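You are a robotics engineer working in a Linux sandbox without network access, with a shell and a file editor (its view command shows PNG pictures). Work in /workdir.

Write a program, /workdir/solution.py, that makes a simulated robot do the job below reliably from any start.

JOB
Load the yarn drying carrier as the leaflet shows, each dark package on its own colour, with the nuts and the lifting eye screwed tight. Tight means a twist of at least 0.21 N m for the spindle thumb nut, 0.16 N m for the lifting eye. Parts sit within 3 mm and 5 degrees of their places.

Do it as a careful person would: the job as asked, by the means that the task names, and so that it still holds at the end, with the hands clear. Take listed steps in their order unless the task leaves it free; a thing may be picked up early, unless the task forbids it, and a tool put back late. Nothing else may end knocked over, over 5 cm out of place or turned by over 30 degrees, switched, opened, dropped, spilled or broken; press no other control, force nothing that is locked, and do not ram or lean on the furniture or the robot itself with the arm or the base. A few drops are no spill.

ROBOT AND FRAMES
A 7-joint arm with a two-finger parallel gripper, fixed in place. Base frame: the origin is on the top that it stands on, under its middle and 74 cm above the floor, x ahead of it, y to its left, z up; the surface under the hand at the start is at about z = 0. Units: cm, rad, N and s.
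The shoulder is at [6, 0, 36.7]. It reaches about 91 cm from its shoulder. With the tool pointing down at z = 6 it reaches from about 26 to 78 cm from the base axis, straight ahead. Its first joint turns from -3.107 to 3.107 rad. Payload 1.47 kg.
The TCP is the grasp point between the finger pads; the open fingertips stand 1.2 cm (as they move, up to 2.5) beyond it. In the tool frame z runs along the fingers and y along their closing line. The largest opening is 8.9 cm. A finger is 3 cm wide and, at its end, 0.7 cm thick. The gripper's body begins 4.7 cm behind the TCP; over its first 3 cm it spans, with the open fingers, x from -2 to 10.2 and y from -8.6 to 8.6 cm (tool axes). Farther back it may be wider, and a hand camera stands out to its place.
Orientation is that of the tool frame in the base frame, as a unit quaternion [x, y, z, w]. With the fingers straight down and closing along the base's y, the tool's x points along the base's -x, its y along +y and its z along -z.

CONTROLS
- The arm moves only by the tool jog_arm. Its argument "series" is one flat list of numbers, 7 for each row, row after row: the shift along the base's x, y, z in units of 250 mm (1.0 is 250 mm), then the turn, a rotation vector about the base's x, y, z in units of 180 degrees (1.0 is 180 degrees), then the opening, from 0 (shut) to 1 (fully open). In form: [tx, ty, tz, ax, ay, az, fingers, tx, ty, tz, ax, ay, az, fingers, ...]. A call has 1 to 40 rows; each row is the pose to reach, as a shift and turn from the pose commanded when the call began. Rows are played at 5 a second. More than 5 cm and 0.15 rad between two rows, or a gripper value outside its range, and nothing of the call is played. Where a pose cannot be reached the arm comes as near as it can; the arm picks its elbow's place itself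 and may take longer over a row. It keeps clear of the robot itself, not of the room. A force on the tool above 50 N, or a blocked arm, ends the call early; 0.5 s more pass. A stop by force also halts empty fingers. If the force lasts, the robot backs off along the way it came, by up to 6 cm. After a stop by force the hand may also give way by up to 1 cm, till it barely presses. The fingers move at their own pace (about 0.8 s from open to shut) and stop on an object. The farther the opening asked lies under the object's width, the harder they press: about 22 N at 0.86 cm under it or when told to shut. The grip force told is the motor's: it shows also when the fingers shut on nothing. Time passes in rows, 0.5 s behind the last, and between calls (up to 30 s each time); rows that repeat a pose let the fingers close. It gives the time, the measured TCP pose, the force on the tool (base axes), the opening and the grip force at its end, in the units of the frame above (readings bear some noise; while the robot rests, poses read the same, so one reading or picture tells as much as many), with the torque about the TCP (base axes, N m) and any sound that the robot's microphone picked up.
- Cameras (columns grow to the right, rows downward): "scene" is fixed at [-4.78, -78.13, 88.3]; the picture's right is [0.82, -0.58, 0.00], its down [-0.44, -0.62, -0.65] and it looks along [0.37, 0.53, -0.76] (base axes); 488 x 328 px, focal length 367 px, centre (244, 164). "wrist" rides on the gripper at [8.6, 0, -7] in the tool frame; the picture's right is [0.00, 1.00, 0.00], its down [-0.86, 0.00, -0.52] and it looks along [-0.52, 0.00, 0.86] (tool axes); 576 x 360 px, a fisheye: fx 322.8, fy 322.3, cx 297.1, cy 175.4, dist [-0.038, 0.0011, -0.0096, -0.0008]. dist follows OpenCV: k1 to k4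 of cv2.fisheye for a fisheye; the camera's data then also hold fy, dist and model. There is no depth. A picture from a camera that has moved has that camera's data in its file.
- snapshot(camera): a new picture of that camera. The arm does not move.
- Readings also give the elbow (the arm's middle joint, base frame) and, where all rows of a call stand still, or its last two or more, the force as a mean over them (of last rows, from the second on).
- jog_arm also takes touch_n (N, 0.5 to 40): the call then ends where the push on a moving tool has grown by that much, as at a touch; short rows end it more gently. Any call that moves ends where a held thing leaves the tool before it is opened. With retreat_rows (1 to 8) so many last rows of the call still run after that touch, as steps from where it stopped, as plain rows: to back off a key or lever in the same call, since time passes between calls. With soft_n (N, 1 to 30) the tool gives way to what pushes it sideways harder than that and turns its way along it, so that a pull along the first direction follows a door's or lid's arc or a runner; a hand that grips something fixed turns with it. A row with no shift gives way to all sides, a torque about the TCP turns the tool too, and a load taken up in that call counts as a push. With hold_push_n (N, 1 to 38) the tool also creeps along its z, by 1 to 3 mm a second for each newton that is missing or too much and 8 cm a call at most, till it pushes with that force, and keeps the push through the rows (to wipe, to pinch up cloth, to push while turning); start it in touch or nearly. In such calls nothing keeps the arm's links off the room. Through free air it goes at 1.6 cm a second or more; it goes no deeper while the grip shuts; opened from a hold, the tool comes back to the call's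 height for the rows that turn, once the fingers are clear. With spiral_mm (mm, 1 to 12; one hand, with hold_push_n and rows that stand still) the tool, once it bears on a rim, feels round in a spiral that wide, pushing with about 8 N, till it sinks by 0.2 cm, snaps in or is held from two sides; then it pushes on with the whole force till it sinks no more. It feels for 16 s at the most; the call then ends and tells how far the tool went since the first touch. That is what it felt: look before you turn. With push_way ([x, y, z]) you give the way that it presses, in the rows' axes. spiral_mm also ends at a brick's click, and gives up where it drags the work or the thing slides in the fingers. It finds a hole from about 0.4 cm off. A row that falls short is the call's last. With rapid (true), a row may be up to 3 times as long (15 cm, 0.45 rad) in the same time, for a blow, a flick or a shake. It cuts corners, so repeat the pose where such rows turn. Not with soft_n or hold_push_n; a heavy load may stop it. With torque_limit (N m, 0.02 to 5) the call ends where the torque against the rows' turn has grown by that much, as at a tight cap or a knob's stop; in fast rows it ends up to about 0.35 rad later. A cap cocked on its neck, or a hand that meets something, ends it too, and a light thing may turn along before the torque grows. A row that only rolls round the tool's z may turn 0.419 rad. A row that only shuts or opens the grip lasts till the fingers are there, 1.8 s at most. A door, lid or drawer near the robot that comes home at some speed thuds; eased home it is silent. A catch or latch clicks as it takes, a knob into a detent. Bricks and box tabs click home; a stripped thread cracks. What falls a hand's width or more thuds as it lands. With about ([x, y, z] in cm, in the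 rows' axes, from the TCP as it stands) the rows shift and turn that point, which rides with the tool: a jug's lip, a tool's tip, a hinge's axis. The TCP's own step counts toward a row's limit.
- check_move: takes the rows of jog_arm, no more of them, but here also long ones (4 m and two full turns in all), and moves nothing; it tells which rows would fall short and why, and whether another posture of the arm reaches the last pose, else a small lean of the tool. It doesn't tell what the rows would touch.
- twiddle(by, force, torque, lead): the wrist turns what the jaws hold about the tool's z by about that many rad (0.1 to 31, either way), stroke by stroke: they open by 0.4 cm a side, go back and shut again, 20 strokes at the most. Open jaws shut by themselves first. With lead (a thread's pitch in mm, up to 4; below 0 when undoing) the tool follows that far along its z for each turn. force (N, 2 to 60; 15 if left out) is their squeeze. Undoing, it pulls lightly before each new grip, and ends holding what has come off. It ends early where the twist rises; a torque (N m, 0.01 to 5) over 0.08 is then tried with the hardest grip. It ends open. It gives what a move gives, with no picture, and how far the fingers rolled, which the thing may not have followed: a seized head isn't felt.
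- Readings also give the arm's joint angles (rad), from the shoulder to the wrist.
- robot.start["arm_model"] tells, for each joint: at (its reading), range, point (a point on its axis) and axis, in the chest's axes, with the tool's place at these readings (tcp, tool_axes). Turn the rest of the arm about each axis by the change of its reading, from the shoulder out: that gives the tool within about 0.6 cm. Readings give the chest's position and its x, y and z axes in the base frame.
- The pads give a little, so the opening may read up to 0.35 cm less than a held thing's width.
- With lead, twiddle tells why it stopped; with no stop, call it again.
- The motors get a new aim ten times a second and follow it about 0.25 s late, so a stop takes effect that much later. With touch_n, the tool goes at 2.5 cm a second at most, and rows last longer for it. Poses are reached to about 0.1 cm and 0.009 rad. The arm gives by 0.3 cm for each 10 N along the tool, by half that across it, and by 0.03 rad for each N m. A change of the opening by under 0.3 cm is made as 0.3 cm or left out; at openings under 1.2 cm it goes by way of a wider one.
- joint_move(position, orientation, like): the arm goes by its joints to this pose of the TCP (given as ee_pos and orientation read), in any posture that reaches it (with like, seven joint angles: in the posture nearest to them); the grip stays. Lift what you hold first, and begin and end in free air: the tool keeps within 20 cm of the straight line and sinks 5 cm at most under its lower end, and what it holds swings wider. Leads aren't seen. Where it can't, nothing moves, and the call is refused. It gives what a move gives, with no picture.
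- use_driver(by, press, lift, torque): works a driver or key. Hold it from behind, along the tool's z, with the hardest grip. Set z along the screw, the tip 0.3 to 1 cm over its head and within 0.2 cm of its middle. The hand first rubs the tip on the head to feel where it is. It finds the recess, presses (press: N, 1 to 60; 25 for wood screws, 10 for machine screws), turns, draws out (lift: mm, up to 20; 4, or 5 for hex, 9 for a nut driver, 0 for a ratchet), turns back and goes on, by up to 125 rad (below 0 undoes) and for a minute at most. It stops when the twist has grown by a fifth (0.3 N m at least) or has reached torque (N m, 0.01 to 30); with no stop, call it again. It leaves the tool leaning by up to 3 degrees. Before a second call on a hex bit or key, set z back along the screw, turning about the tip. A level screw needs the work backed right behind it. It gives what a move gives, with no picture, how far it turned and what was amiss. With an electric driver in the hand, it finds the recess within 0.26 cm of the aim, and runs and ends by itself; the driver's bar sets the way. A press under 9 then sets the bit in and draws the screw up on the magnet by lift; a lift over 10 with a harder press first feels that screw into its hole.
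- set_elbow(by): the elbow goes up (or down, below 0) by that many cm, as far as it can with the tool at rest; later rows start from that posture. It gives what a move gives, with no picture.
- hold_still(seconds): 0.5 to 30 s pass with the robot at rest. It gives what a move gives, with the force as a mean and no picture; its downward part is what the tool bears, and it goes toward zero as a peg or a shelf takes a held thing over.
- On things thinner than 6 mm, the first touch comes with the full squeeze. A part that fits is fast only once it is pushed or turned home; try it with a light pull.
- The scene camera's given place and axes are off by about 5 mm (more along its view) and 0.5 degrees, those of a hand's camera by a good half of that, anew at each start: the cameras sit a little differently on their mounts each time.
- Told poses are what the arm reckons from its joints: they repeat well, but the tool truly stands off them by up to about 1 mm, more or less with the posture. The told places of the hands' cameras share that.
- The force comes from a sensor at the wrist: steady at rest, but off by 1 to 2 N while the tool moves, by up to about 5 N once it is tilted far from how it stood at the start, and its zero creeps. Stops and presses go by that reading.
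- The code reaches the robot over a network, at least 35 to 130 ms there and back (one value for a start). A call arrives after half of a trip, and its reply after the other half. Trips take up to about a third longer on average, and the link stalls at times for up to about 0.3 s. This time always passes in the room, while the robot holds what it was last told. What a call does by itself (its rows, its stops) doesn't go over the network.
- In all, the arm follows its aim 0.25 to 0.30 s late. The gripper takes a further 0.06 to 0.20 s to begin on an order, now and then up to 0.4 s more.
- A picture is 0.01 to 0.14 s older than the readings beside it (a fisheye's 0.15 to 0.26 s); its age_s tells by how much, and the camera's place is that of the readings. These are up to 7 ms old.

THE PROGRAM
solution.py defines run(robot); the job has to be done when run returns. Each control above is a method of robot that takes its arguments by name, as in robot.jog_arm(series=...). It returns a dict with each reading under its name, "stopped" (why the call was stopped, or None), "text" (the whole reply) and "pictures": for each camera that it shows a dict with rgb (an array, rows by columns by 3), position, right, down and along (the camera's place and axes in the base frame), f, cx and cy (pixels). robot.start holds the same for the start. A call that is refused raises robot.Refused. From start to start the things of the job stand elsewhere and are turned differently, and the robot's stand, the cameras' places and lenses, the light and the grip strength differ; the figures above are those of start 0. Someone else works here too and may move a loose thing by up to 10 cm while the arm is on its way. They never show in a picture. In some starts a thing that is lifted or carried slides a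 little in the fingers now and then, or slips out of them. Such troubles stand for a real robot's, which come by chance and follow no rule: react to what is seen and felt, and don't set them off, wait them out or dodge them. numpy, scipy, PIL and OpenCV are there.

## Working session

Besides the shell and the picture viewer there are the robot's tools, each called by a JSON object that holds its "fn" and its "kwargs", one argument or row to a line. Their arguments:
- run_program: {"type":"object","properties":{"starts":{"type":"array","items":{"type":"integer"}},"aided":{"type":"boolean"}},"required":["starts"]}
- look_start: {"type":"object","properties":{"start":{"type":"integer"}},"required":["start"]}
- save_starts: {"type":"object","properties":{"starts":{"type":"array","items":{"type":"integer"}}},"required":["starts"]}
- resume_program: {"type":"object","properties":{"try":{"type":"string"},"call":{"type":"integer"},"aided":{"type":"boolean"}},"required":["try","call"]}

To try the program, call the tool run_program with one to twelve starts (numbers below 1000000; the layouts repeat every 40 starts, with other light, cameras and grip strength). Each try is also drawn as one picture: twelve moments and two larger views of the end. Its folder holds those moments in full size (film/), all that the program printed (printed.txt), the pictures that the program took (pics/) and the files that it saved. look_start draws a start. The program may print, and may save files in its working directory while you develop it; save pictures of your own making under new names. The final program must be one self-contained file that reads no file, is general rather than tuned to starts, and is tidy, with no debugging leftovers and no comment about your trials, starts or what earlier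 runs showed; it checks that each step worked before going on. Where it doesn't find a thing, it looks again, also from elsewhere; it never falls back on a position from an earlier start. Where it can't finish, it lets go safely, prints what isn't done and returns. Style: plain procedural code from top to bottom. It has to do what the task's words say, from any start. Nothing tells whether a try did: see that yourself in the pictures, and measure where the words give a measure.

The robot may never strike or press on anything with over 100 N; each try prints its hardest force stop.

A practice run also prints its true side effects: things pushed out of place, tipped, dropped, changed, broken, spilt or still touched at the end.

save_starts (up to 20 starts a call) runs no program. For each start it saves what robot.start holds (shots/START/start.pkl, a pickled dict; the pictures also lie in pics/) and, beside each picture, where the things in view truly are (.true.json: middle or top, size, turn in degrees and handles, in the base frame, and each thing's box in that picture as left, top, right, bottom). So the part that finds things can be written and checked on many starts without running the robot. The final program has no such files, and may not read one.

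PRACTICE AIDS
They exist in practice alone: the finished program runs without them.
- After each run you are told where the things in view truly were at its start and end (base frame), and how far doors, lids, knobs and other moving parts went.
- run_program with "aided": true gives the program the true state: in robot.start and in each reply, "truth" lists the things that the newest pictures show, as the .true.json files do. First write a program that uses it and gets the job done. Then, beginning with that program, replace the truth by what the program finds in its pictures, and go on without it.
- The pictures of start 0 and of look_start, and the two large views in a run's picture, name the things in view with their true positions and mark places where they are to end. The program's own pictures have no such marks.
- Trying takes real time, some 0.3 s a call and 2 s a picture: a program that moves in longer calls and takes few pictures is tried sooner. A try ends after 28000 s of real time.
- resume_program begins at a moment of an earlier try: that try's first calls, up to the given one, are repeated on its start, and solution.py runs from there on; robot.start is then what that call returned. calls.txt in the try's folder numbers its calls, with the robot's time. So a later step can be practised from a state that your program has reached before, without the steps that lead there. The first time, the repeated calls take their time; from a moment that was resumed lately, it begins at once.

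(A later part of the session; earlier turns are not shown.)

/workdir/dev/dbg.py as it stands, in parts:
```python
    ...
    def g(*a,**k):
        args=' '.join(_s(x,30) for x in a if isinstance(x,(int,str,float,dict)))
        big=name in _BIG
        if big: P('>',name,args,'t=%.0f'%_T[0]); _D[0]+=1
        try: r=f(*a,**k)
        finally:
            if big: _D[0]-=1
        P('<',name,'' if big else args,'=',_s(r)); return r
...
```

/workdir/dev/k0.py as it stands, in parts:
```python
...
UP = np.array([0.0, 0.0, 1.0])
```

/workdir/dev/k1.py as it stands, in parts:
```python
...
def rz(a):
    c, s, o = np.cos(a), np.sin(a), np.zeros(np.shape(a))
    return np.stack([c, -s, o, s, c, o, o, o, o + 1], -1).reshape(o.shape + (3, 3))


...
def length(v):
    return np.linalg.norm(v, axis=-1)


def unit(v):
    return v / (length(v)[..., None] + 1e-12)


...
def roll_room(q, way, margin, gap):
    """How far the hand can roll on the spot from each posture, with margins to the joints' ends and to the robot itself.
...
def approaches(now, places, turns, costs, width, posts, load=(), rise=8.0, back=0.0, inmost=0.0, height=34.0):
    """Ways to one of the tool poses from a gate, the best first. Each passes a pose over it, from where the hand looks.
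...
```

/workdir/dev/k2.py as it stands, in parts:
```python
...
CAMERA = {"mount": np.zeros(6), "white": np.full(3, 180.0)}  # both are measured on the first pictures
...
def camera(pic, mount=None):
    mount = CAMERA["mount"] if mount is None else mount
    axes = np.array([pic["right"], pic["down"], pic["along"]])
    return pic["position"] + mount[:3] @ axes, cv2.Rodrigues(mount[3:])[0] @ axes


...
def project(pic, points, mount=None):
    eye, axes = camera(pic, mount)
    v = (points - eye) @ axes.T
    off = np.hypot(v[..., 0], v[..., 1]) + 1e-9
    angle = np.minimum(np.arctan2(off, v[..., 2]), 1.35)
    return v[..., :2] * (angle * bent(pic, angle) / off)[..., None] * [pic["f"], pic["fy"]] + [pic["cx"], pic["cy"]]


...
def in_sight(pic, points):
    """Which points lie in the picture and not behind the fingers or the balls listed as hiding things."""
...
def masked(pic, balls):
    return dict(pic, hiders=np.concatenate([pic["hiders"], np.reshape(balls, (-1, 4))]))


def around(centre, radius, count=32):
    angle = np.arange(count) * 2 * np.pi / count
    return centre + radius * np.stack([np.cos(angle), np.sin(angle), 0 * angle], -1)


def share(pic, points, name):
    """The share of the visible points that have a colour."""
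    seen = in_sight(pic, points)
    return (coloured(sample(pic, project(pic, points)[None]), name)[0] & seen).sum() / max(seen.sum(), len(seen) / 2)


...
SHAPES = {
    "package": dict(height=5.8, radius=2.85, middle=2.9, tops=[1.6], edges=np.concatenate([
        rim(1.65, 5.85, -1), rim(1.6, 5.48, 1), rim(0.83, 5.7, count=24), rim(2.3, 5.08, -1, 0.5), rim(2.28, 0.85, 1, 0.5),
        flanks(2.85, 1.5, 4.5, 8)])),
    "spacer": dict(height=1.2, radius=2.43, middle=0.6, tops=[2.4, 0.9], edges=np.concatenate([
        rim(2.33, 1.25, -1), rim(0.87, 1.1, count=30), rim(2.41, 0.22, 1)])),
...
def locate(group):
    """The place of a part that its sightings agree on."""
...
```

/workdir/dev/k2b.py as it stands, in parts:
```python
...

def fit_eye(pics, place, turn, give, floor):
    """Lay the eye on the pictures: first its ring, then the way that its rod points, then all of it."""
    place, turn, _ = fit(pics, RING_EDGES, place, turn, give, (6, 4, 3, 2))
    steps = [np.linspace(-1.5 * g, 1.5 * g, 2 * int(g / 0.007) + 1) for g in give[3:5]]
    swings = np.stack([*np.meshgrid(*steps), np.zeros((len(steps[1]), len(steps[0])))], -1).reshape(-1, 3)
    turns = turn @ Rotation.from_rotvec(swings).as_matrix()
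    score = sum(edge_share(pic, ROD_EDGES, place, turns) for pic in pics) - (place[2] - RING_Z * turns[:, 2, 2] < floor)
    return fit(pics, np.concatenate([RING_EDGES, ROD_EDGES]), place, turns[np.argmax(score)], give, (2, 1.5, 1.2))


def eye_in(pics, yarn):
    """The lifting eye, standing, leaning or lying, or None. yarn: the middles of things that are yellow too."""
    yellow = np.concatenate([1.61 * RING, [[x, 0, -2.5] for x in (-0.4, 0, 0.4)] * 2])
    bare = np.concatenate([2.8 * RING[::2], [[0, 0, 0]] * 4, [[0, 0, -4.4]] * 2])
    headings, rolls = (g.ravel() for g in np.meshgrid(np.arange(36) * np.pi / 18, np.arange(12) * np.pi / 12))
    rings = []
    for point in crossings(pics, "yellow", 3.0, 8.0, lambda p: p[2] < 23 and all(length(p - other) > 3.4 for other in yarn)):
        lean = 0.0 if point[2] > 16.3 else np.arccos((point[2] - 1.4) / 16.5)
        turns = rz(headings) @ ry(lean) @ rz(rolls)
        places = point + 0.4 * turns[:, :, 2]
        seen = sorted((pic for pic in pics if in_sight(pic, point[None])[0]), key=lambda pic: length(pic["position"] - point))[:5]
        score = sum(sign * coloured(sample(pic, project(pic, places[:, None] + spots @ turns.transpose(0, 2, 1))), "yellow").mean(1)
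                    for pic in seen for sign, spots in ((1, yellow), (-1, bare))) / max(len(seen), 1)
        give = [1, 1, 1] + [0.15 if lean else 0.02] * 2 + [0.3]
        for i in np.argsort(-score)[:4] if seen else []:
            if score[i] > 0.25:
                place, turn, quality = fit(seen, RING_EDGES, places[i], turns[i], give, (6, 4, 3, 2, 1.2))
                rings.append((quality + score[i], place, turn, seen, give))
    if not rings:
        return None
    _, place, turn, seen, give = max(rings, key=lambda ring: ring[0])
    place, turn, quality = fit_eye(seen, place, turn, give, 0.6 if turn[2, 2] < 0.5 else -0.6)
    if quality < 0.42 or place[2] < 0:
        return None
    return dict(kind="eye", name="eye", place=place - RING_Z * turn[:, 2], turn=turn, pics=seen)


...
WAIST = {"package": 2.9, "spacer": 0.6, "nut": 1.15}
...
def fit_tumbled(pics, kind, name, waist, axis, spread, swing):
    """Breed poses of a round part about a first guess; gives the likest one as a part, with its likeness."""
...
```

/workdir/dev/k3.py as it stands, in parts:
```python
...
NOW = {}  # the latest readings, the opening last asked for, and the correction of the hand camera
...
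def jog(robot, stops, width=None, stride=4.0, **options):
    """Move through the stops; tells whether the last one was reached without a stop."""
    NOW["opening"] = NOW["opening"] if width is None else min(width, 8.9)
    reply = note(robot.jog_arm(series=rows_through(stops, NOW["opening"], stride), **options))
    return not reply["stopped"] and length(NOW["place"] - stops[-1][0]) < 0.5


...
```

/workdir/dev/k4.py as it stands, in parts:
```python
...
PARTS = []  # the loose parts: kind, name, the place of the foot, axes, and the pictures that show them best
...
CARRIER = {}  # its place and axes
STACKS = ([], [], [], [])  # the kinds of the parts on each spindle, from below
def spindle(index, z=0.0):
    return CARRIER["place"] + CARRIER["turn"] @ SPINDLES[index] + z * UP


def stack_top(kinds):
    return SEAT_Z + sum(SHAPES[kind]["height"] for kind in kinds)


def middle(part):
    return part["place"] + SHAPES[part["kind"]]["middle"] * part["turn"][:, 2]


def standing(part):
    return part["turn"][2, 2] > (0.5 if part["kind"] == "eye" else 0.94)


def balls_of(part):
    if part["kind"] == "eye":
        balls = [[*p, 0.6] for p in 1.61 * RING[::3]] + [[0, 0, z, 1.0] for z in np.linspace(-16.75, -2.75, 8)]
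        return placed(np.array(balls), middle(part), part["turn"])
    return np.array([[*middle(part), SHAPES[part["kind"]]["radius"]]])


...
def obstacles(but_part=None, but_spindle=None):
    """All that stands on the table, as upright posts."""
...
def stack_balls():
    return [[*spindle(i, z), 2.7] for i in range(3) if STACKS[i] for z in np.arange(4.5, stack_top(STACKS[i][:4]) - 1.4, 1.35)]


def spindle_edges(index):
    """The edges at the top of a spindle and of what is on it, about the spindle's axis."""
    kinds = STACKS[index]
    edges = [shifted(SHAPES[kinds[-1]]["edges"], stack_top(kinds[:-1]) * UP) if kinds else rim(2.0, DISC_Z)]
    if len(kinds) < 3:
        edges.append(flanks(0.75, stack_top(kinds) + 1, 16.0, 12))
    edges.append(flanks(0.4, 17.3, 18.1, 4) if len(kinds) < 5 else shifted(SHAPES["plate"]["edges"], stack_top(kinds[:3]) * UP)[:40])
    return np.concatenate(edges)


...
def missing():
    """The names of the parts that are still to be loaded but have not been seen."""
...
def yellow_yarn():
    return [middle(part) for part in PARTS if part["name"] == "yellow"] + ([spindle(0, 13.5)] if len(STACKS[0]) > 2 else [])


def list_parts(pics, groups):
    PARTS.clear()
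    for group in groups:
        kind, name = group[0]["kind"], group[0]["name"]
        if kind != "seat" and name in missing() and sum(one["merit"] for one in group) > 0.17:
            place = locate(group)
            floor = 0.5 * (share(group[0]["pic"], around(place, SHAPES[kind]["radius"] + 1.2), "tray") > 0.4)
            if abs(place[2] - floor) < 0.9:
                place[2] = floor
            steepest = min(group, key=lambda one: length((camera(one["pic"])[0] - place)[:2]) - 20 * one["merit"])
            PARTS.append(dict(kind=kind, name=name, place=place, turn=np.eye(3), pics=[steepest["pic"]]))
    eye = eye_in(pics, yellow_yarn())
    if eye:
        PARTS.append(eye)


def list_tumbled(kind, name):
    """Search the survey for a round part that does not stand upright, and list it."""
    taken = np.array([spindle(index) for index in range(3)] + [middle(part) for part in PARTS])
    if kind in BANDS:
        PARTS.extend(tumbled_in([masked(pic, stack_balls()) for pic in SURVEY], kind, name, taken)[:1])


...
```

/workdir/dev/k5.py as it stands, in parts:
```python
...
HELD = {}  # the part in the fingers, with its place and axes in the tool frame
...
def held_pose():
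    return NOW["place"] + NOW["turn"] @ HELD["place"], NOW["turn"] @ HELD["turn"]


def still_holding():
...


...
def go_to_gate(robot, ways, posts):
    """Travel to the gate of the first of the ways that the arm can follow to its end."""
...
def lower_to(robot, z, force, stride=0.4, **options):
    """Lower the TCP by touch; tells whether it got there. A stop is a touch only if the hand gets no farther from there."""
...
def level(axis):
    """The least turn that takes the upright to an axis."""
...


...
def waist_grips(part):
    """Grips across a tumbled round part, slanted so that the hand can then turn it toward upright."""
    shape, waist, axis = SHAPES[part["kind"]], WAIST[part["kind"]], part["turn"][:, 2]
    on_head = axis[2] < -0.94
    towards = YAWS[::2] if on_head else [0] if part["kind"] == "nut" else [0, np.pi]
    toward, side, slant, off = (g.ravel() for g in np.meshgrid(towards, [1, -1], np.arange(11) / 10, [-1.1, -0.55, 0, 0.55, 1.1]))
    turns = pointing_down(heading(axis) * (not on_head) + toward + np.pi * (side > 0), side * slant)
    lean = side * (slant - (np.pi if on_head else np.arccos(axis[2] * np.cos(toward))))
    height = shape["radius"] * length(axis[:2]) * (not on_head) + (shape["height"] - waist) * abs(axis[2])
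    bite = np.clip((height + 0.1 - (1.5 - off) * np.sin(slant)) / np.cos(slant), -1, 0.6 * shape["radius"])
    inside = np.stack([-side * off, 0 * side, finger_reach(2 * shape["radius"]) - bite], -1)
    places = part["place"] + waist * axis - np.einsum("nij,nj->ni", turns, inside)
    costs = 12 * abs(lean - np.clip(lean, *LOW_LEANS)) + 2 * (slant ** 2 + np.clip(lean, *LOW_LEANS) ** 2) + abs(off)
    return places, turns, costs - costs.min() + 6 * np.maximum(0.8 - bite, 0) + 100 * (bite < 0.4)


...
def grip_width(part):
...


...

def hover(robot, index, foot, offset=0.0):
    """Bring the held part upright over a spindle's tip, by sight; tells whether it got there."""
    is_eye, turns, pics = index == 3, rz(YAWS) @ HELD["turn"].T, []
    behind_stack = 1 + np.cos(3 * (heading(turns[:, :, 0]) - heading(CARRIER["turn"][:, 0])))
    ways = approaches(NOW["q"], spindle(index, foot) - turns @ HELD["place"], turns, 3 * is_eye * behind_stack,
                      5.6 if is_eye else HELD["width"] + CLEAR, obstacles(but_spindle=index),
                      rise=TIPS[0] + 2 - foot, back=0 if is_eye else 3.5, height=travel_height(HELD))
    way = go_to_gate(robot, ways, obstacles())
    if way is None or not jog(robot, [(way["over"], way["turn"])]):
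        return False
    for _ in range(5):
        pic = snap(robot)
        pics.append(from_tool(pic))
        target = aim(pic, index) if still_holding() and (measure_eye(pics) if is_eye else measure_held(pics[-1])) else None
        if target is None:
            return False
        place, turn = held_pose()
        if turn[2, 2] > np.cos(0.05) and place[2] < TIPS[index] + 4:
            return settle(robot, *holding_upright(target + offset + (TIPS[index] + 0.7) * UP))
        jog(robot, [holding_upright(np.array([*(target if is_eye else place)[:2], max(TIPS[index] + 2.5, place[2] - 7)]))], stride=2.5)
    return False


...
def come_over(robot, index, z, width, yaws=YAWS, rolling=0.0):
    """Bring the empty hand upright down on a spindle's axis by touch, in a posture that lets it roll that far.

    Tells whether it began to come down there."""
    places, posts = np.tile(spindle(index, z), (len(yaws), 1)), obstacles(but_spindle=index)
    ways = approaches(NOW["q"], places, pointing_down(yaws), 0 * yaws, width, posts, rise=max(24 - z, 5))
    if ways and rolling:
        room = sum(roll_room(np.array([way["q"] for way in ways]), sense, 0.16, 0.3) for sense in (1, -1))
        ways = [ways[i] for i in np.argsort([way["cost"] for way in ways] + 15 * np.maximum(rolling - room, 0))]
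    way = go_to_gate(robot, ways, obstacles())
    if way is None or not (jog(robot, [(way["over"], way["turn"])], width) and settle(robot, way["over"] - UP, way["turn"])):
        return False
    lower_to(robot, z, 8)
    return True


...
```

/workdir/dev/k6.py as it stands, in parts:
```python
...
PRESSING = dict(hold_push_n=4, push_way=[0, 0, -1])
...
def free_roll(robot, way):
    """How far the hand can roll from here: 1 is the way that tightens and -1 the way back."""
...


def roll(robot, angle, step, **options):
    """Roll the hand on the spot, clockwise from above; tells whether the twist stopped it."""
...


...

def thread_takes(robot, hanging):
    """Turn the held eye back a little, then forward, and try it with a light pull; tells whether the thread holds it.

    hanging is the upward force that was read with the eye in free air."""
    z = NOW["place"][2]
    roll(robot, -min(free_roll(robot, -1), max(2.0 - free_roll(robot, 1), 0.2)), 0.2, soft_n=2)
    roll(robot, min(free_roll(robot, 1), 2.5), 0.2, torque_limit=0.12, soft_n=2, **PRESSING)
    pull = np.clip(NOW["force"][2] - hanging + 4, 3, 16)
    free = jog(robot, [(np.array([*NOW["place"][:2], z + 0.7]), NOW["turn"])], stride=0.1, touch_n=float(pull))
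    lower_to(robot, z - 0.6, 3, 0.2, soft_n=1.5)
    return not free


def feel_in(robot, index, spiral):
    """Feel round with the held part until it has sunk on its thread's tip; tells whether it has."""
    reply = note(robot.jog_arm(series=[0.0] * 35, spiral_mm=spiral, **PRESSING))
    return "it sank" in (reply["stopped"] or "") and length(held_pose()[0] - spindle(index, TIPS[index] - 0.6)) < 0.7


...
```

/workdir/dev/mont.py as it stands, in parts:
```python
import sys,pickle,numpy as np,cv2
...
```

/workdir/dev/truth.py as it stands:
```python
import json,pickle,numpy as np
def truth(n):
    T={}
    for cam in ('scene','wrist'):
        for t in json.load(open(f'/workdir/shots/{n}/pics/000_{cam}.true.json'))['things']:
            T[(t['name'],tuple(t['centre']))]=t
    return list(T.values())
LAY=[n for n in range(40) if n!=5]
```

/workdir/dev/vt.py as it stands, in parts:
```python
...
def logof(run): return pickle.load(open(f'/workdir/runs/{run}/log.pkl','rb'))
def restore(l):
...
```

```bash
cd /workdir; show(){ n=$(grep -n "$2" runs/031_start$1/trace.txt | sed -n "${4:-1}p" | cut -d: -f1); echo "=== $1"; tail -n +$n runs/031_start$1/trace.txt | grep -vE "eye_in|find_carrier|snap |fit |jog_arm torque|jog_arm touch" | cut -c1-${5:-170} | head -$3; }; show 63 "do_step 1 nut" 36;  show 67 "do_step 0 nut" 48
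```

```text
=== 63
 > do_step 1 nut nut t=1059
  > take {nut [25.81 -4.32  0.5 ]} t=1059
   way 89 rank 0 cost 13.5 z[-0.1   0.38 -0.92] x[ 0.24 -0.89 -0.39] q[-0.55  0.29  0.17  2.84  0.83  0.37  0.1 ]
   < recheck { } {nut [25.81 -4.32  0.5 ]} = True
   < reach_down 3.10 0.60 = True
   < shut_on {nut [25.62 -4.21  0.5 ]} = True
  < take  = True
  > screw_on 1 t=1085
   > hover 1 17.00 t=1085
    way 129 rank 0 cost 0.2 z[-0.39  0.   -0.92] x[ 0.92 -0.   -0.39] q[ 0.26 -0.25 -0.18  2.66 -0.01  1.13  0.1 ]
    < measure_held { } = False
      held [ 0.65 -0.    3.37] [-0.39  0.   -0.92] -> [-1.11  0.01  3.35] [ 0.54  0.   -0.84]
   < hover  = False
  < screw_on  = False
  > free_hand  t=1093
   > put_down  t=1095
    way 102 rank 0 cost 1.4 z[ 0.27 -0.47 -0.84] x[ 0.42 -0.73  0.54] q[-1.12  0.72  0.12  2.63  0.1  -0.79 -0.1 ]
    #697 jog_arm  p [ 28.6  -37.26  22.52] w 0.0 F [0.4, 2.3, -0.6] T [-0.34, 0.02, -0.13] q7 -0.1 STOP row 5: the held thing left the tool; the commande {'heard': 'thud'
   < put_down  = False
  < free_hand  = True
  > survey  t=1109
  < survey  = True
    found [25.51  7.85 -0.  ] missing ['nut'] spots [array([26., 37.]), array([ 4., 35.]), array([ 35., -14.]), array([ 2., 44.]), array([ 24., -38.]), array([  8., -28.]
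  > on_after_all 1 nut nut t=1258
   > seen_from_above 1 nut 0.80 t=1258
    < aim { } 1 = [29.25  2.38 -0.  ]
    < shows_on { } 1 nut 0.80 = False
    < aim { } 1 = [29.04  2.42 -0.  ]
    < shows_on { } 1 nut 0.80 = False
   < seen_from_above  = False
  < on_after_all  = False
  tumbled nut [(array([ 35.1 , -48.38,   0.9 ]), array([ 0.06, -0.08, -0.99]), np.float64(0.68))]
  > take {nut [ 35.04 -48.31   1.74]} t=1284
   way 154 rank 0 cost 11.1 z[-0.   -0.78 -0.62] x[-0.   -0.62  0.78] q[-0.21  1.16 -0.49  2.12  0.75 -0.58  0.5 ]
   < recheck { } {nut [ 35.04 -48.31   1.74]} = True
   < reach_down 3.10 0.60 = True
=== 67
 > do_step 0 nut nut t=542
  > take {nut [19.78 -3.92  0.  ]} t=542
   way 37 rank 0 cost 10.8 z[-0.28 -0.28 -0.92] x[-0.65 -0.65  0.39] q[ 0.68  0.33 -0.61  3.03 -0.47  0.15  2.9 ]
   < recheck { } {nut [19.78 -3.92  0.  ]} = True
   < reach_down 3.10 0.60 = True
   < shut_on {nut [19.84 -3.51  0.  ]} = True
  < take  = True
  > screw_on 0 t=565
   > hover 0 17.00 t=565
    way 138 rank 0 cost 0.3 z[-0.   -0.39 -0.92] x[-0.   -0.92  0.39] q[ 0.91 -0.45  0.16  2.83 -0.15  1.11  2.7 ]
    < measure_held { } = True
      held [-0.65 -0.    3.52] [ 0.39  0.   -0.92] -> [-1.09  0.11  3.52] [ 0.39  0.   -0.92]
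    < aim { } 0 = [19.08 14.73 -0.  ]
   < hover  = True
   #375 jog_arm spiral=3,hold_p=4 p [19.25 15.4  20.74] w 3.14 F [-0.1, 0.6, -0.8] T [-0.08, -0.1, 0.04] q7 2.7 STOP row 5: it sank and bears again, or is held from two s
   < feel_in 0 3 = True
   > tighten 0 t=584
    > come_over 0 19.80 4.40 3.90 t=585
     way 143 rank 0 cost 7.5 z[ 0. -0. -1.] x[-1.  0. -0.] q[ 2.35 -0.69 -1.11  2.74  2.34 -0.93  1.9 ]
    < come_over  = True
    > run_down nut t=596
    < run_down  = False
    > seated 0 nut t=628
     < shows_on { } 0 nut = True
    < seated  = True
    > seen_from_above 0 nut 0.80 t=633
     < aim { } 0 = [19.23 14.73  0.  ]
     < shows_on { } 0 nut 0.80 = True
    < seen_from_above  = True
    > come_over 0 19.80 4.40 3.90 t=637
     way 147 rank 0 cost 7.0 z[ 0.  0. -1.] x[-1.   -0.07 -0.  ] q[ 2.26 -0.59 -1.08  2.72  2.44 -0.86  1.7 ]
    < come_over  = True
    > run_down nut t=645
    < run_down  = False
    > seated 0 nut t=676
     < shows_on { } 0 nut = False
     > seen_from_above 0 nut t=680
      < aim { } 0 = [19.22 14.74  0.  ]
      < shows_on { } 0 nut 0.00 = True
     < seen_from_above  = True
    < seated  = True
    > seen_from_above 0 nut 0.80 t=683
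     < aim { } 0 = [19.2  14.66  0.  ]
     < shows_on { } 0 nut 0.80 = True
    < seen_from_above  = True
    > come_over 0 19.80 4.40 3.90 t=687
     way 144 rank 0 cost 7.0 z[ 0.  0. -1.] x[-0.99 -0.1  -0.  ] q[ 2.28 -0.62 -1.09  2.73  2.41 -0.88  1.7 ]
    < come_over  = True
```

```bash
cd /workdir; sed -n '/> run_down nut t=596/,/< run_down/p' runs/031_start67/trace.txt | cut -c1-175; echo; n=$(grep -n "> run_down nut t=6[89]" runs/031_start67/trace.txt | head -1 | cut -d: -f1); tail -n +$n runs/031_start67/trace.txt | grep -E "^  (>|<) |thud|left the" | grep -vE "survey|free_hand" | cut -c1-100 | head -30; echo == 71; tail -n 22 runs/031_start71/trace.txt | cut -c1-200; echo == 63; tail -n 12 runs/031_start63/trace.txt | cut -c1-200
```

```text
    > run_down nut t=596
     #387 jog_arm torque=0.12,soft_n=2,hold_p=4 p [19.22 14.97 19.71] w 2.94 F [5.9, 1.7, 1.3] T [-0.08, 0.13, 0.0] q7 2.8   
     #395 jog_arm torque=0.12,soft_n=2 p [19.25 14.68 19.72] w 3.07 F [-3.0, -2.5, -0.7] T [0.02, -0.09, 0.03] q7 2.6   
     #403 jog_arm torque=0.12,soft_n=2 p [19.25 14.8  19.74] w 3.14 F [-0.8, -0.3, -0.6] T [-0.04, -0.03, -0.01] q7 2.5   
    < run_down  = False

  < screw_on  = False
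  > take {nut [ 18.38 -20.52   0.5 ]} t=809
  < take  = True
  > screw_on 0 t=842
  < screw_on  = False
  > take {nut [13.69  0.85  1.6 ]} t=1008
  < take  = False
  > take {nut [19.27 -7.79  0.5 ]} t=1099
  < take  = True
  > screw_on 0 t=1127
  < screw_on  = False
  > take {nut [24.04 41.54  0.5 ]} t=1305
  < take  = True
  > screw_on 0 t=1337
  < screw_on  = False
  > take {nut [29.99 -2.51  0.  ]} t=1506
  < take  = False
  > take {nut [ 8.14 38.44  0.  ]} t=1598
  < take  = True
  > screw_on 0 t=1627
  < screw_on  = False
  > take {nut [23.92 41.38  0.5 ]} t=1791
  < take  = True
  > screw_on 0 t=1822
  < screw_on  = False
== 71
   #290 jog_arm touch_=5 p [ 28.8  -27.46   3.35] w 6.16 F [-1.2, 2.2, 0.0] T [-0.24, -0.1, 0.03] q7 -0.1 STOP row 1: the force on the tool changed by as much a  
   #293 jog_arm touch_=5 p [ 28.84 -27.45   3.43] w 5.36 F [-0.8, 2.4, 0.4] T [-0.24, -0.05, -0.02] q7 -0.1 STOP row 3: the force on the tool changed by as much a  
   #294 jog_arm touch_=5 p [ 28.85 -27.38   3.33] w 5.36 F [-1.2, 2.2, -0.5] T [-0.23, -0.13, 0.05] q7 -0.1 STOP row 2: the force on the tool changed by as much a  
   < reach_down 4.86 0.60 = True
   < shut_on {spacer [ 29.16 -28.58   2.52]} = True
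  < take  = True
  > put_down  t=520
   way 0 None
  < put_down  = False
  > free_hand  t=520
   > put_down  t=522
    way 0 None
   < put_down  = False
  < free_hand  = False
 < do_step  = False
 > free_hand  t=522
  > put_down  t=524
   way 0 None
  < put_down  = False
 < free_hand  = False
 #301 jog_arm touch_=3 p [ 28.73 -27.49   3.46] w 4.88 F [-1.2, 2.1, 0.3] T [-0.21, -0.12, 0.05] q7 -0.2 STOP row 22: the force on the tool changed by as much   
 #302 jog_arm touch_=3 p [ 28.7  -27.47   3.46] w 4.88 F [-1.5, 1.9, 0.5] T [-0.16, -0.11, 0.06] q7 -0.2 STOP row 1: the force on the tool changed by as much a  
== 63
   > put_down  t=1334
    way 0 None
   < put_down  = False
  < free_hand  = False
 < do_step  = False
 > free_hand  t=1334
  > put_down  t=1336
   way 0 None
  < put_down  = False
 < free_hand  = False
 #808 jog_arm touch_=3 p [ 35.13 -47.62   2.71] w 3.0 F [1.1, 3.3, -0.4] T [-0.44, 0.12, -0.13] q7 0.5 STOP row 23: the force on the tool changed by as much   
 #809 jog_arm touch_=3 p [ 35.14 -47.6    2.71] w 3.0 F [0.9, 2.7, -0.6] T [-0.39, 0.11, -0.11] q7 0.5 STOP row 2: the force on the tool changed by as much a  
```

```bash
cd /workdir; for f in runs/018_*/trace.txt runs/02[24]_*/trace.txt runs/031_*/trace.txt; do awk -v f=$(basename $(dirname $f)) '/> do_step/{st=$4} /^ *> /{fn=$2} /left the tool|thud/{match($0,/p \[[^]]*\]/); p=substr($0,RSTART+2,RLENGTH-2); match($0,/ w [0-9.]*/); if(fn!="screw_on" && !(st=="eye" && fn=="hover" && $0~/soft_n=2/)) print f,st,fn,$2,p,substr($0,RSTART,RLENGTH),($0~/thud/?"thud":"")}' $f; done; n=$(grep -n "do_step 1 package white" runs/031_start49/trace.txt | cut -d: -f1); tail -n +$n runs/031_start49/trace.txt | grep -E "take|tumbled|way|eye_in" | cut -c1-150 | head -9
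```

```text
018_start48 plate hover joint_move [65.06 14.28 47.94]  w 1.59 thud
018_start48 plate take jog_arm [30.27 -2.94 18.15]  w 0.0 
018_start48 plate hover joint_move [33.61  4.62 34.48]  w 0.11 thud
022_start0 eye take jog_arm [27.27  3.36 17.  ]  w 0.0 thud
022_start0 eye take jog_arm [27.58  3.31 22.29]  w 0.0 thud
022_start1 package take jog_arm [20.19 37.84 22.72]  w 0.0 
022_start1 plate take jog_arm [ 28.12 -15.69   5.76]  w 0.51 
022_start1 plate take jog_arm [28.08  1.01  6.18]  w 2.04 
022_start1 eye take jog_arm [30.02 49.16 44.12]  w 0.0 thud
022_start1 eye put_down jog_arm [21.72 50.57 41.08]  w 0.0 thud
022_start16 package take jog_arm [19.85 27.87 17.74]  w 0.0 
022_start21 nut come_over twiddle [19.99 24.1  19.82]  w 0.76 thud
022_start48 nut put_down jog_arm [ 8.82 46.58 17.26]  w 0.0 thud
024_start21 plate take jog_arm [30.28 -2.89 16.16]  w 0.0 
024_start32 plate take jog_arm [ 25.09 -34.68  31.52]  w 0.17 
031_start59 spacer take jog_arm [ 39.39 -18.16  17.13]  w 1.16 
031_start59 package take jog_arm [21.19 49.54 31.99]  w 0.72 thud
031_start59 eye take jog_arm [27.25 10.96 32.74]  w 0.0 
031_start59 eye take jog_arm [26.79 10.76 31.4 ]  w 0.0 
031_start59 eye take jog_arm [26.9  10.85 32.67]  w 0.0 
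031_start59 eye take jog_arm [26.8  10.79 32.68]  w 0.0 
031_start59 eye take jog_arm [26.55 10.7  32.36]  w 0.0 
031_start59 eye take jog_arm [26.58 10.62 32.57]  w 0.0 
031_start59 eye take jog_arm [26.41 10.55 32.06]  w 0.0 
031_start63 plate take jog_arm [ 32.45 -21.7    5.8 ]  w 3.91 
031_start63 plate hover joint_move [ 33.62 -20.7   35.01]  w 1.01 thud
031_start63 nut put_down jog_arm [ 28.6  -37.26  22.52]  w 0.0 thud
031_start65 nut hover jog_arm [33.15  9.1  35.6 ]  w 0.0 thud
031_start69 plate hover jog_arm [ 38.81 -13.29  34.31]  w 0.0 thud
031_start69 eye free_hand jog_arm [24.64 17.3  36.59]  w 0.0 thud
031_start69 eye take jog_arm [27.1  18.55 32.69]  w 0.0 
031_start69 eye free_hand jog_arm [25.56 17.07 29.82]  w 0.0 
031_start69 eye take jog_arm [24.21 15.69 36.3 ]  w 0.0 thud
031_start69 eye take jog_arm [23.57 15.65 32.95]  w 0.0 
031_start69 eye take jog_arm [23.17 15.86 32.41]  w 0.0 
031_start70 eye free_hand jog_arm [30.76 -2.62 37.25]  w 0.0 
031_start70 eye put_down jog_arm [43.13 10.3  48.83]  w 0.0 thud
031_start70 eye take jog_arm [39.34  3.92 32.63]  w 0.0 
031_start70 eye take jog_arm [39.44  3.93 33.35]  w 0.0 
031_start70 eye take jog_arm [39.01  3.57 32.98]  w 0.0 
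031_start71 spacer hover jog_arm [ 34.49 -23.91  34.14]  w 2.72 thud
   < eye_in  = {eye [49.16 40.43  2.82]}
   < eye_in  = {eye [47.19 42.38  1.92]}
   < eye_in  = {eye [47.23 42.35  2.02]}
   < eye_in  = {eye [47.37 42.21  1.6 ]}
  tumbled white [(array([36.99, 25.23,  3.83]), array([-0.98,  0.01,  0.18]), np.float64(0.67))]
  > take {white [39.85 25.2   3.31]} t=716
   way 0 None
  < take  = False
   < eye_in  = {eye [47.36 42.11  1.67]}
```

```bash
cd /workdir; cat > dev/t29.py <<'E'
from vt import *
from PIL import Image
ims=[]
for a in sys.argv[1:]:
    run,pt,lo,hi,half,n=a.split(':'); pt=np.array([float(x) for x in pt.split(',')]); half=float(half)
    L=logof(run); CAMERA.update(L[-1]['cam'])
    c=[(length(l['pic']['position']-pt),i) for i,l in enumerate(L) if int(lo)<=i<int(hi) and in_sight(l['pic'],pt[None])[0]]
    for d,i in sorted(c)[:int(n)]:
        p=L[i]['pic']; u=project(p,pt); K=150/(half*323/d)
        ims.append(cv2.warpAffine(p['rgb'],np.array([[K,0,150-K*u[0]],[0,K,150-K*u[1]]]),(300,300),flags=cv2.INTER_CUBIC)); print(run,i,round(d),end='; ')
while len(ims)%4: ims.append(0*ims[0])
Image.fromarray(np.vstack([np.hstack(ims[i:i+4]) for i in range(0,len(ims),4)])).save('pics/m.png')
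E
python3 dev/t29.py 031_start49:36.9,26,3:120:150:9:4 031_start47:3.7,28.9,1:0:12:5:1 031_start47:12.3,12.4,1:100:140:5:1 031_start67:13.69,0.85,2:50:120:5:1 031_start67:30,-2.5,1:80:140:5:1 031_start71:29,-28,3:30:70:6:4
```

```text
031_start49 141 42; 031_start49 134 43; 031_start49 142 44; 031_start49 136 45; 031_start47 4 51; 031_start47 106 32; 031_start67 71 34; 031_start67 127 19; 031_start71 58 20; 031_start71 39 43; 031_start71 37 44; 031_start71 55 45; 
```

View /workdir/pics/m.png

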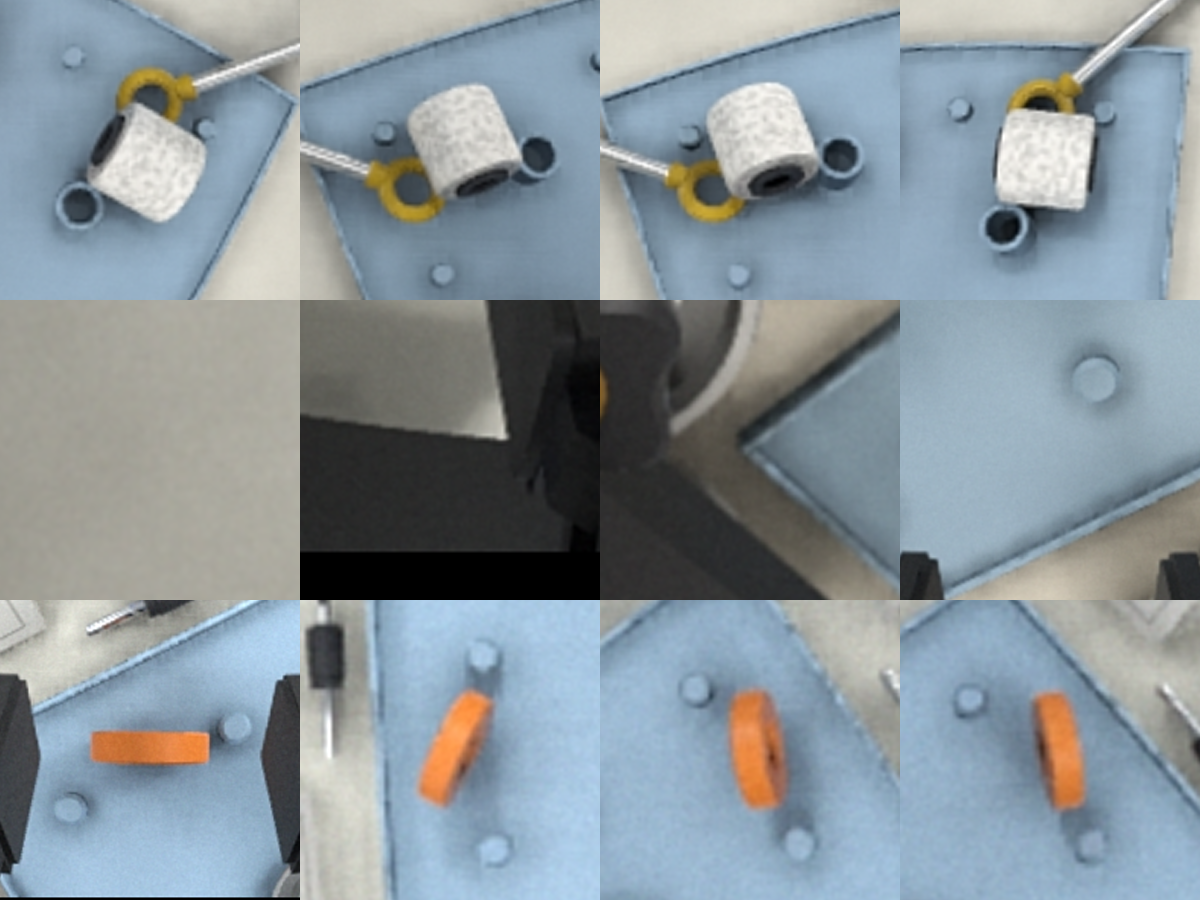

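```bash
cd /workdir; cat dev/e7.py; python3 - <<'E'
def sub(f,old,new,count=1):
    s=open(f).read(); assert s.count(old)>=1,(f,old); open(f,'w').write(s.replace(old,new) if count==0 else s.replace(old,new,count))
k4,k5,k6='dev/k4.py','dev/k5.py','dev/k6.py'
# nuts on spindles hide what is behind them; loose nuts must look like nuts
sub(k4,'''    return [[*spindle(i, z), 2.7] for i in range(3) if STACKS[i] for z in np.arange(4.5, stack_top(STACKS[i][:4]) - 1.4, 1.35)]
''','''    return [[*spindle(i, z), 2.7] for i in range(3) if STACKS[i] for z in np.arange(4.5, stack_top(STACKS[i][:4]) - 1.4, 1.35)]


def nearest(pics, point):
    """The pictures that show a point from nearest by."""
    return sorted((pic for pic in pics if in_sight(pic, point[None])[0]), key=lambda pic: length(pic["position"] - point))[:5]
''')
# the eye
s=open(k6).read()
a=s.index('def thread_takes'); b=s.index('def feel_in')
s=s[:a]+'''def thread_takes(robot, hanging):
    """Turn the held eye forward and try it with a light pull; tells whether the thread holds it.

    hanging is the upward force that was read with the eye in free air. Only an eye that came off is turned back, in the air."""
    z = NOW["place"][2]
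    roll(robot, min(free_roll(robot, 1), 2.5), 0.2, torque_limit=0.12, soft_n=2, **PRESSING)
    pull = np.clip(NOW["force"][2] - hanging + 4, 3, 16)
    free = jog(robot, [(np.array([*NOW["place"][:2], z + 0.7]), NOW["turn"])], stride=0.1, touch_n=float(pull))
    if free and still_holding():
        foot, turn = held_pose()[0] + 0.6 * UP, rz(min(free_roll(robot, -1), 2.2)) @ NOW["turn"]
        jog(robot, [(NOW["place"] + 0.6 * UP, NOW["turn"]), (foot - turn @ HELD["place"], turn)])
    lower_to(robot, z - 0.6, 3, 0.2, soft_n=1.5)
    return not free


'''+s[b:]
open(k6,'w').write(s)
sub(k5,'''    way = go_to_gate(robot, ways, obstacles())
    if way is None or not jog(robot, [(way["over"], way["turn"])]):
        return False
    for _ in range(5):''','''    way = go_to_gate(robot, roomy_first(ways, 2.1, (1,)) if is_eye else ways, obstacles())
    if way is None or not jog(robot, [(way["over"], way["turn"])]):
        return False
    for _ in range(5):''')
sub(k5,'''    if ways and rolling:
        room = sum(roll_room(np.array([way["q"] for way in ways]), sense, 0.16, 0.3) for sense in (1, -1))
        ways = [ways[i] for i in np.argsort([way["cost"] for way in ways] + 15 * np.maximum(rolling - room, 0))]
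    way = go_to_gate(robot, ways, obstacles())''','''    way = go_to_gate(robot, roomy_first(ways, rolling, (1, -1)) if rolling else ways, obstacles())''')
sub(k5,'''def hover(robot''','''def roomy_first(ways, rolling, senses):
    """The ways in a new order, which favours those at whose end the hand can roll that far, in these senses together."""
    if not ways:
        return ways
    room = sum(roll_room(np.array([way["q"] for way in ways]), sense, 0.16, 0.3) for sense in senses)
    return [ways[i] for i in np.argsort([way["cost"] for way in ways] + 15 * np.maximum(rolling - room, 0))]


def hover(robot''')
E
cat > dev/t30.py <<'E'
from vt import *
import glob
# likeness of listed nuts in survey pictures
for f in sorted(glob.glob('/workdir/runs/031*/log.pkl')):
    run=f.split('/')[-2]; L=logof(run); out={}
    last=None
    for i,l in enumerate(L):
        nuts=[p for p in l['parts'] if p['kind']=='nut' and p['turn'][2,2]==1 and p['pics']]
        for p in nuts:
            key=(p['pics'][0])
            if (key,tuple((p['place']/3).round())) in out: continue
            restore(l); j=p['pics'][0]
            pics=[masked(x['pic'],stack_balls()) for x in L[max(0,j-12):min(i,j+12)] if x['p'][2]>30 and not x['held']]
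            w=p['place']+1.15*UP; seen=nearest(pics,w)
            T=[t for x in L[max(0,j-12):j+12] for t in x['truth'] or [] if 'nut' in t['name'] and length(np.array(t['centre'])-w)<2]
            out[(key,tuple((p['place']/3).round()))]=(round(fit_tumbled(seen,'nut','nut',w,UP,0.2,0.02)['likeness'],2) if seen else -1,T[0]['tilt'] if T else None,len(seen))
    print(run,sorted(float(v[0]) for v in out.values() if v[1] is not None and v[1]<10),'| odd',[(float(v[0]),v[1]) for v in out.values() if v[1] is None or v[1]>=10],flush=True)
E
timeout 560 python3 dev/t30.py | cut -c1-330
```

```text
_survey2=survey
def survey(robot):
    r=_survey2(robot)
    if r and len(STEPS)==16:
        index=int(np.argmin([length((spindle(i)-SHOULDER)[:2]) for i in range(3)]))
        STEPS[:]=[s for s in STEPS if s[0] in (index,3)]
        P('nearest',index,length((spindle(index)-SHOULDER)[:2]))
    return r
031_start47 [0.72, 0.72, 0.73, 0.73, 0.74, 0.76, 0.76, 0.77, 0.77] | odd [(0.01, None), (0.03, None), (0.03, None), (0.03, None), (0.0, None), (0.03, None), (0.03, None)]
031_start49 [0.72, 0.75, 0.75, 0.75, 0.75, 0.75, 0.75, 0.76, 0.76, 0.76, 0.76, 0.76, 0.76, 0.77, 0.77, 0.77, 0.77, 0.77, 0.77, 0.77, 0.77, 0.77, 0.78, 0.78, 0.78, 0.78, 0.78, 0.78, 0.78, 0.78, 0.78, 0.78, 0.79, 0.79, 0.79, 0.79, 0.79, 0.79, 0.79, 0.79, 0.79, 0.79, 0.8, 0.8, 0.8, 0.8, 0.8, 0.81] | odd []
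031_start59 [0.64, 0.65, 0.66, 0.66, 0.67, 0.68, 0.69, 0.69, 0.7, 0.72, 0.72, 0.72, 0.73, 0.73, 0.74, 0.74, 0.74, 0.75] | odd []
031_start63 [0.69, 0.7, 0.7, 0.71, 0.75, 0.75, 0.75, 0.76, 0.76, 0.76, 0.77, 0.77, 0.77, 0.77] | odd [(0.39, 45), (0.56, 45), (0.51, 45), (0.56, 45), (0.42, 45), (0.55, 45)]
031_start64 [0.69, 0.69, 0.71, 0.73, 0.75, 0.75, 0.75, 0.76, 0.77, 0.77] | odd []
031_start65 [0.09, 0.68, 0.68, 0.7, 0.7, 0.7, 0.7, 0.71, 0.71, 0.71, 0.71, 0.73, 0.73, 0.73, 0.73, 0.73, 0.74, 0.74, 0.74, 0.74, 0.74, 0.74, 0.74, 0.74, 0.74, 0.74, 0.74, 0.75, 0.75] | odd []
031_start67 [0.08, 0.08, 0.08, 0.08, 0.15, 0.43, 0.44, 0.69, 0.71, 0.72, 0.72, 0.73, 0.74, 0.75, 0.75, 0.75, 0.75, 0.75, 0.75, 0.76, 0.76, 0.77, 0.78, 0.79, 0.79, 0.8, 0.8, 0.8, 0.81, 0.81] | odd [(0.03, None), (0.03, None), (0.04, None), (0.03, None), (0.04, None), (0.03, None), (0.0, None), (0.04, None), (0.04, None), (0.04, N
031_start69 [0.66, 0.68, 0.7, 0.71, 0.72, 0.72, 0.72, 0.73, 0.73, 0.74, 0.77, 0.77] | odd []
031_start70 [0.45, 0.46, 0.46, 0.47, 0.71, 0.71, 0.72, 0.74, 0.75, 0.75, 0.75, 0.76] | odd []
031_start71 [0.3, 0.42, 0.48, 0.49, 0.51, 0.54, 0.57, 0.59, 0.61, 0.63, 0.71, 0.75, 0.76, 0.77] | odd []
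031_start73 [0.72, 0.73, 0.73, 0.76, 0.77, 0.77] | odd []
031_start76 [0.67, 0.69, 0.71, 0.71, 0.73, 0.73, 0.75, 0.76, 0.76, 0.77, 0.77, 0.78] | odd []
```

```bash
cd /workdir; python3 - <<'E'
def sub(f,old,new,count=1):
    s=open(f).read(); assert s.count(old)>=1,(f,old); open(f,'w').write(s.replace(old,new) if count==0 else s.replace(old,new,count))
k2b,k4,k5,k6='dev/k2b.py','dev/k4.py','dev/k5.py','dev/k6.py'
s=open(k4).read()
a=s.index('def nearest(pics'); b=s.index('def spindle_edges')
fn=s[a:b]; open(k4,'w').write(s[:a]+s[b:])
sub(k2b,'def fit_eye(',fn+'def fit_eye(')
sub(k2b,'seen = sorted((pic for pic in pics if in_sight(pic, point[None])[0]), key=lambda pic: length(pic["position"] - point))[:5]','seen = nearest(pics, point)',0)
s=open(k4).read()
a=s.index('def list_parts'); b=s.index('def list_tumbled')
s=s[:a]+'''def vetted(nut, pics):
    """A nut's brass ring alone may deceive: gives the nut as all of it looks, upright or tumbled, or None."""
    waist = nut["place"] + WAIST["nut"] * UP
    pics = nearest([masked(pic, stack_balls()) for pic in pics], waist) or nut["pics"]
    upright, free = (fit_tumbled(pics, "nut", "nut", waist, UP, spread, swing) for spread, swing in ((0.2, 0.02), (0.4, 9.0)))
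    if free["turn"][2, 2] < 0.85 and free["likeness"] > max(upright["likeness"] + 0.1, 0.42):
        return free
    return nut if upright["likeness"] > 0.15 else None


def list_parts(pics, groups):
    PARTS.clear()
    for group in groups:
        kind, name = group[0]["kind"], group[0]["name"]
        if kind != "seat" and name in missing() and sum(one["merit"] for one in group) > 0.17:
            place = locate(group)
            floor = 0.5 * (share(group[0]["pic"], around(place, SHAPES[kind]["radius"] + 1.2), "tray") > 0.4)
            if abs(place[2] - floor) < 0.9:
                place[2] = floor
            steepest = min(group, key=lambda one: length((camera(one["pic"])[0] - place)[:2]) - 20 * one["merit"])
            part = dict(kind=kind, name=name, place=place, turn=np.eye(3), pics=[steepest["pic"]])
            PARTS.extend(filter(None, [vetted(part, pics) if kind == "nut" else part]))
    eye = eye_in(pics, yellow_yarn())
    if eye and not on_stud(eye):
        PARTS.append(eye)


'''+s[b:]
s=s.replace('''def balls_of(part):''','''def on_stud(eye):
    return bool(CARRIER) and standing(eye) and length((middle(eye) - spindle(3))[:2]) < 4


def balls_of(part):''')
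open(k4,'w').write(s)
sub(k5,'''    toward, side, slant, off = (g.ravel() for g in np.meshgrid(towards, [1, -1], np.arange(11) / 10, [-1.1, -0.55, 0, 0.55, 1.1]))''',
'''    depths = np.array([0.6, 0.25] if part["kind"] == "package" else [0.6]) * shape["radius"]
    toward, side, slant, off, depth = (g.ravel() for g in np.meshgrid(towards, [1, -1], np.arange(11) / 10, np.linspace(-1.1, 1.1, 5), depths))''')
sub(k5,'-1, 0.6 * shape["radius"])','-1, depth)')
sub(k5,'''    return places, turns, costs - costs.min() + 6 * np.maximum(0.8 - bite, 0) + 100 * (bite < 0.4)''','''    return places, turns, costs - costs.min() + 6 * np.maximum(min(depths[0], 1.0) - bite, 0) + 100 * (bite < 0.4)''')
E
cat > dev/t24.py <<'E'
from vt import *
NOW['q']=np.array([0,0,0,2,0,1,0.])
def show(part):
    places,turns,costs=waist_grips(part); w=grip_width(part)
    ws=approaches(NOW['q'],places,turns,costs,w+1.3,obstacles(but_part=part),[[0,0,2.6,w/2]],rise=8,inmost=22)
    print(len(ws),(costs<100).sum(),[(x['cost'].round(1),x['place'],x['turn'][:,2]) for x in ws[:2]])
L=logof('031_start49'); restore(L[140]); PARTS[:]=[p for p in PARTS if p['name']!='white']
print([(p['place'],middle(p),p['turn'][:,1]) for p in PARTS if p['name']=='eye'])
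ax=unit(np.array([-0.98,0.01,0.18])); show(dict(kind='package',name='white',place=np.array([39.85,25.2,3.31]),turn=level(ax),pics=[]))
for run,n in (('031_start63',12),('030_start23',12),('031_start71',12),('031_start70',12),('030_start7',20),('030_start36',12)):
    L=logof(run); restore(L[n]); pics=[l['pic'] for l in L[:n]]
    for p in list(PARTS):
        if p['kind']=='nut':
            p['pics']=[L[i]['pic'] for i in p['pics']]; v=vetted(p,pics)
            print(run,p['place'],'same' if v is p else None if v is None else (middle(v),v['turn'][:,2],v['likeness']))
            if v and v is not p: PARTS[:]=[x for x in PARTS if x is not p]; show(v)
E
python3 dev/t24.py
```

```text
[(array([49.06, 40.49,  0.85]), array([35.45, 29.09,  2.67]), array([-0.38,  0.57,  0.73]))]
0 440 []
031_start63 [ 21.74 -23.71   0.5 ] same
031_start63 [ 20.76 -18.07   0.5 ] same
031_start63 [25.69 -4.2   0.5 ] (array([25.54, -3.61,  1.85]), array([ 0.16, -0.59,  0.79]), np.float64(0.6805431670935183))
54 88 [(np.float64(4.5), array([25.96, -5.11,  3.34]), array([-0.05,  0.19, -0.98])), (np.float64(5.2), array([26.01, -5.27,  3.37]), array([-0.08,  0.28, -0.96]))]
030_start23 [ 21.6  -23.86   0.5 ] same
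030_start23 [ 20.51 -18.23   0.5 ] same
030_start23 [25.63 -4.32  0.5 ] same
031_start71 [ 18.71 -14.42   0.5 ] same
031_start71 [ 12.49 -16.62   0.5 ] same
031_start71 [  6.67 -22.33   0.5 ] same
031_start70 [ 15.03 -18.13   0.5 ] same
031_start70 [  8.78 -20.26   0.5 ] same
031_start70 [  5.13 -24.55   0.5 ] same
030_start7 [20.3   5.16  0.5 ] same
030_start7 [22.52 -1.02  0.5 ] same
030_start7 [ 32.53 -11.81   0.5 ] (array([ 32.46, -12.13,   1.55]), array([-0.09, -0.01, -1.  ]), np.float64(0.7862405325340949))
103 456 [(np.float64(7.2), array([ 32.43, -13.09,   3.18]), array([ 0.  ,  0.84, -0.54])), (np.float64(7.2), array([ 33.27, -11.65,   3.18]), array([-0.73, -0.42, -0.54]))]
030_start36 [20.42 -2.96  0.5 ] same
030_start36 [ 22.   -11.62   0.5 ] same
030_start36 [ 18.96 -18.99   0.  ] same
```

```bash
cd /workdir; python3 - <<'E'
import sys; sys.path.insert(0,'/workdir/dev')
from vt import *
L=logof('031_start49'); seen=set()
for i,l in enumerate(L):
    for t in l['truth'] or []:
        if 'eye' in t['name'] and str(t['centre']) not in seen: seen.add(str(t['centre'])); print(i,{k:v for k,v in t.items() if k!='box'})
print([(i,middle(p).round(1),p['turn'][:,1].round(2)) for i,l in enumerate(L) if i%30==0 for p in l['parts'] if p['name']=='eye'])
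E
python3 dev/t29.py 031_start49:35.5,28,2:100:200:5:8
```

```text
[(30, array([35.4, 29. ,  2.9]), array([-0.39,  0.43,  0.81])), (60, array([35.5, 28.9,  2.5]), array([-0.27,  0.27,  0.92])), (90, array([35.4, 28.9,  2.8]), array([-0.36,  0.41,  0.84])), (120, array([35.6, 28.8,  1.9]), array([ 0.06, -0.05,  1.  ])), (150, array([35.5, 28.9,  2.6]), array([-0.33,  0.33,  0.88])), (180, array([35.5, 28.9,  2.7]), array([-0.36,  0.35,  0.87])), (210, array([35.5, 28.9,  2.5]), array([-0.25,  0.28,  0.93])), (240, array([35.6, 28.9,  2.4]), array([-0.25,  0.25,  0.94])), (270, array([35.5, 28.9,  2.7]), array([-0.33,  0.36,  0.87]))]
031_start49 159 22; 031_start49 198 43; 031_start49 113 44; 031_start49 170 44; 031_start49 141 44; 031_start49 191 44; 031_start49 106 44; 031_start49 163 44; 
```

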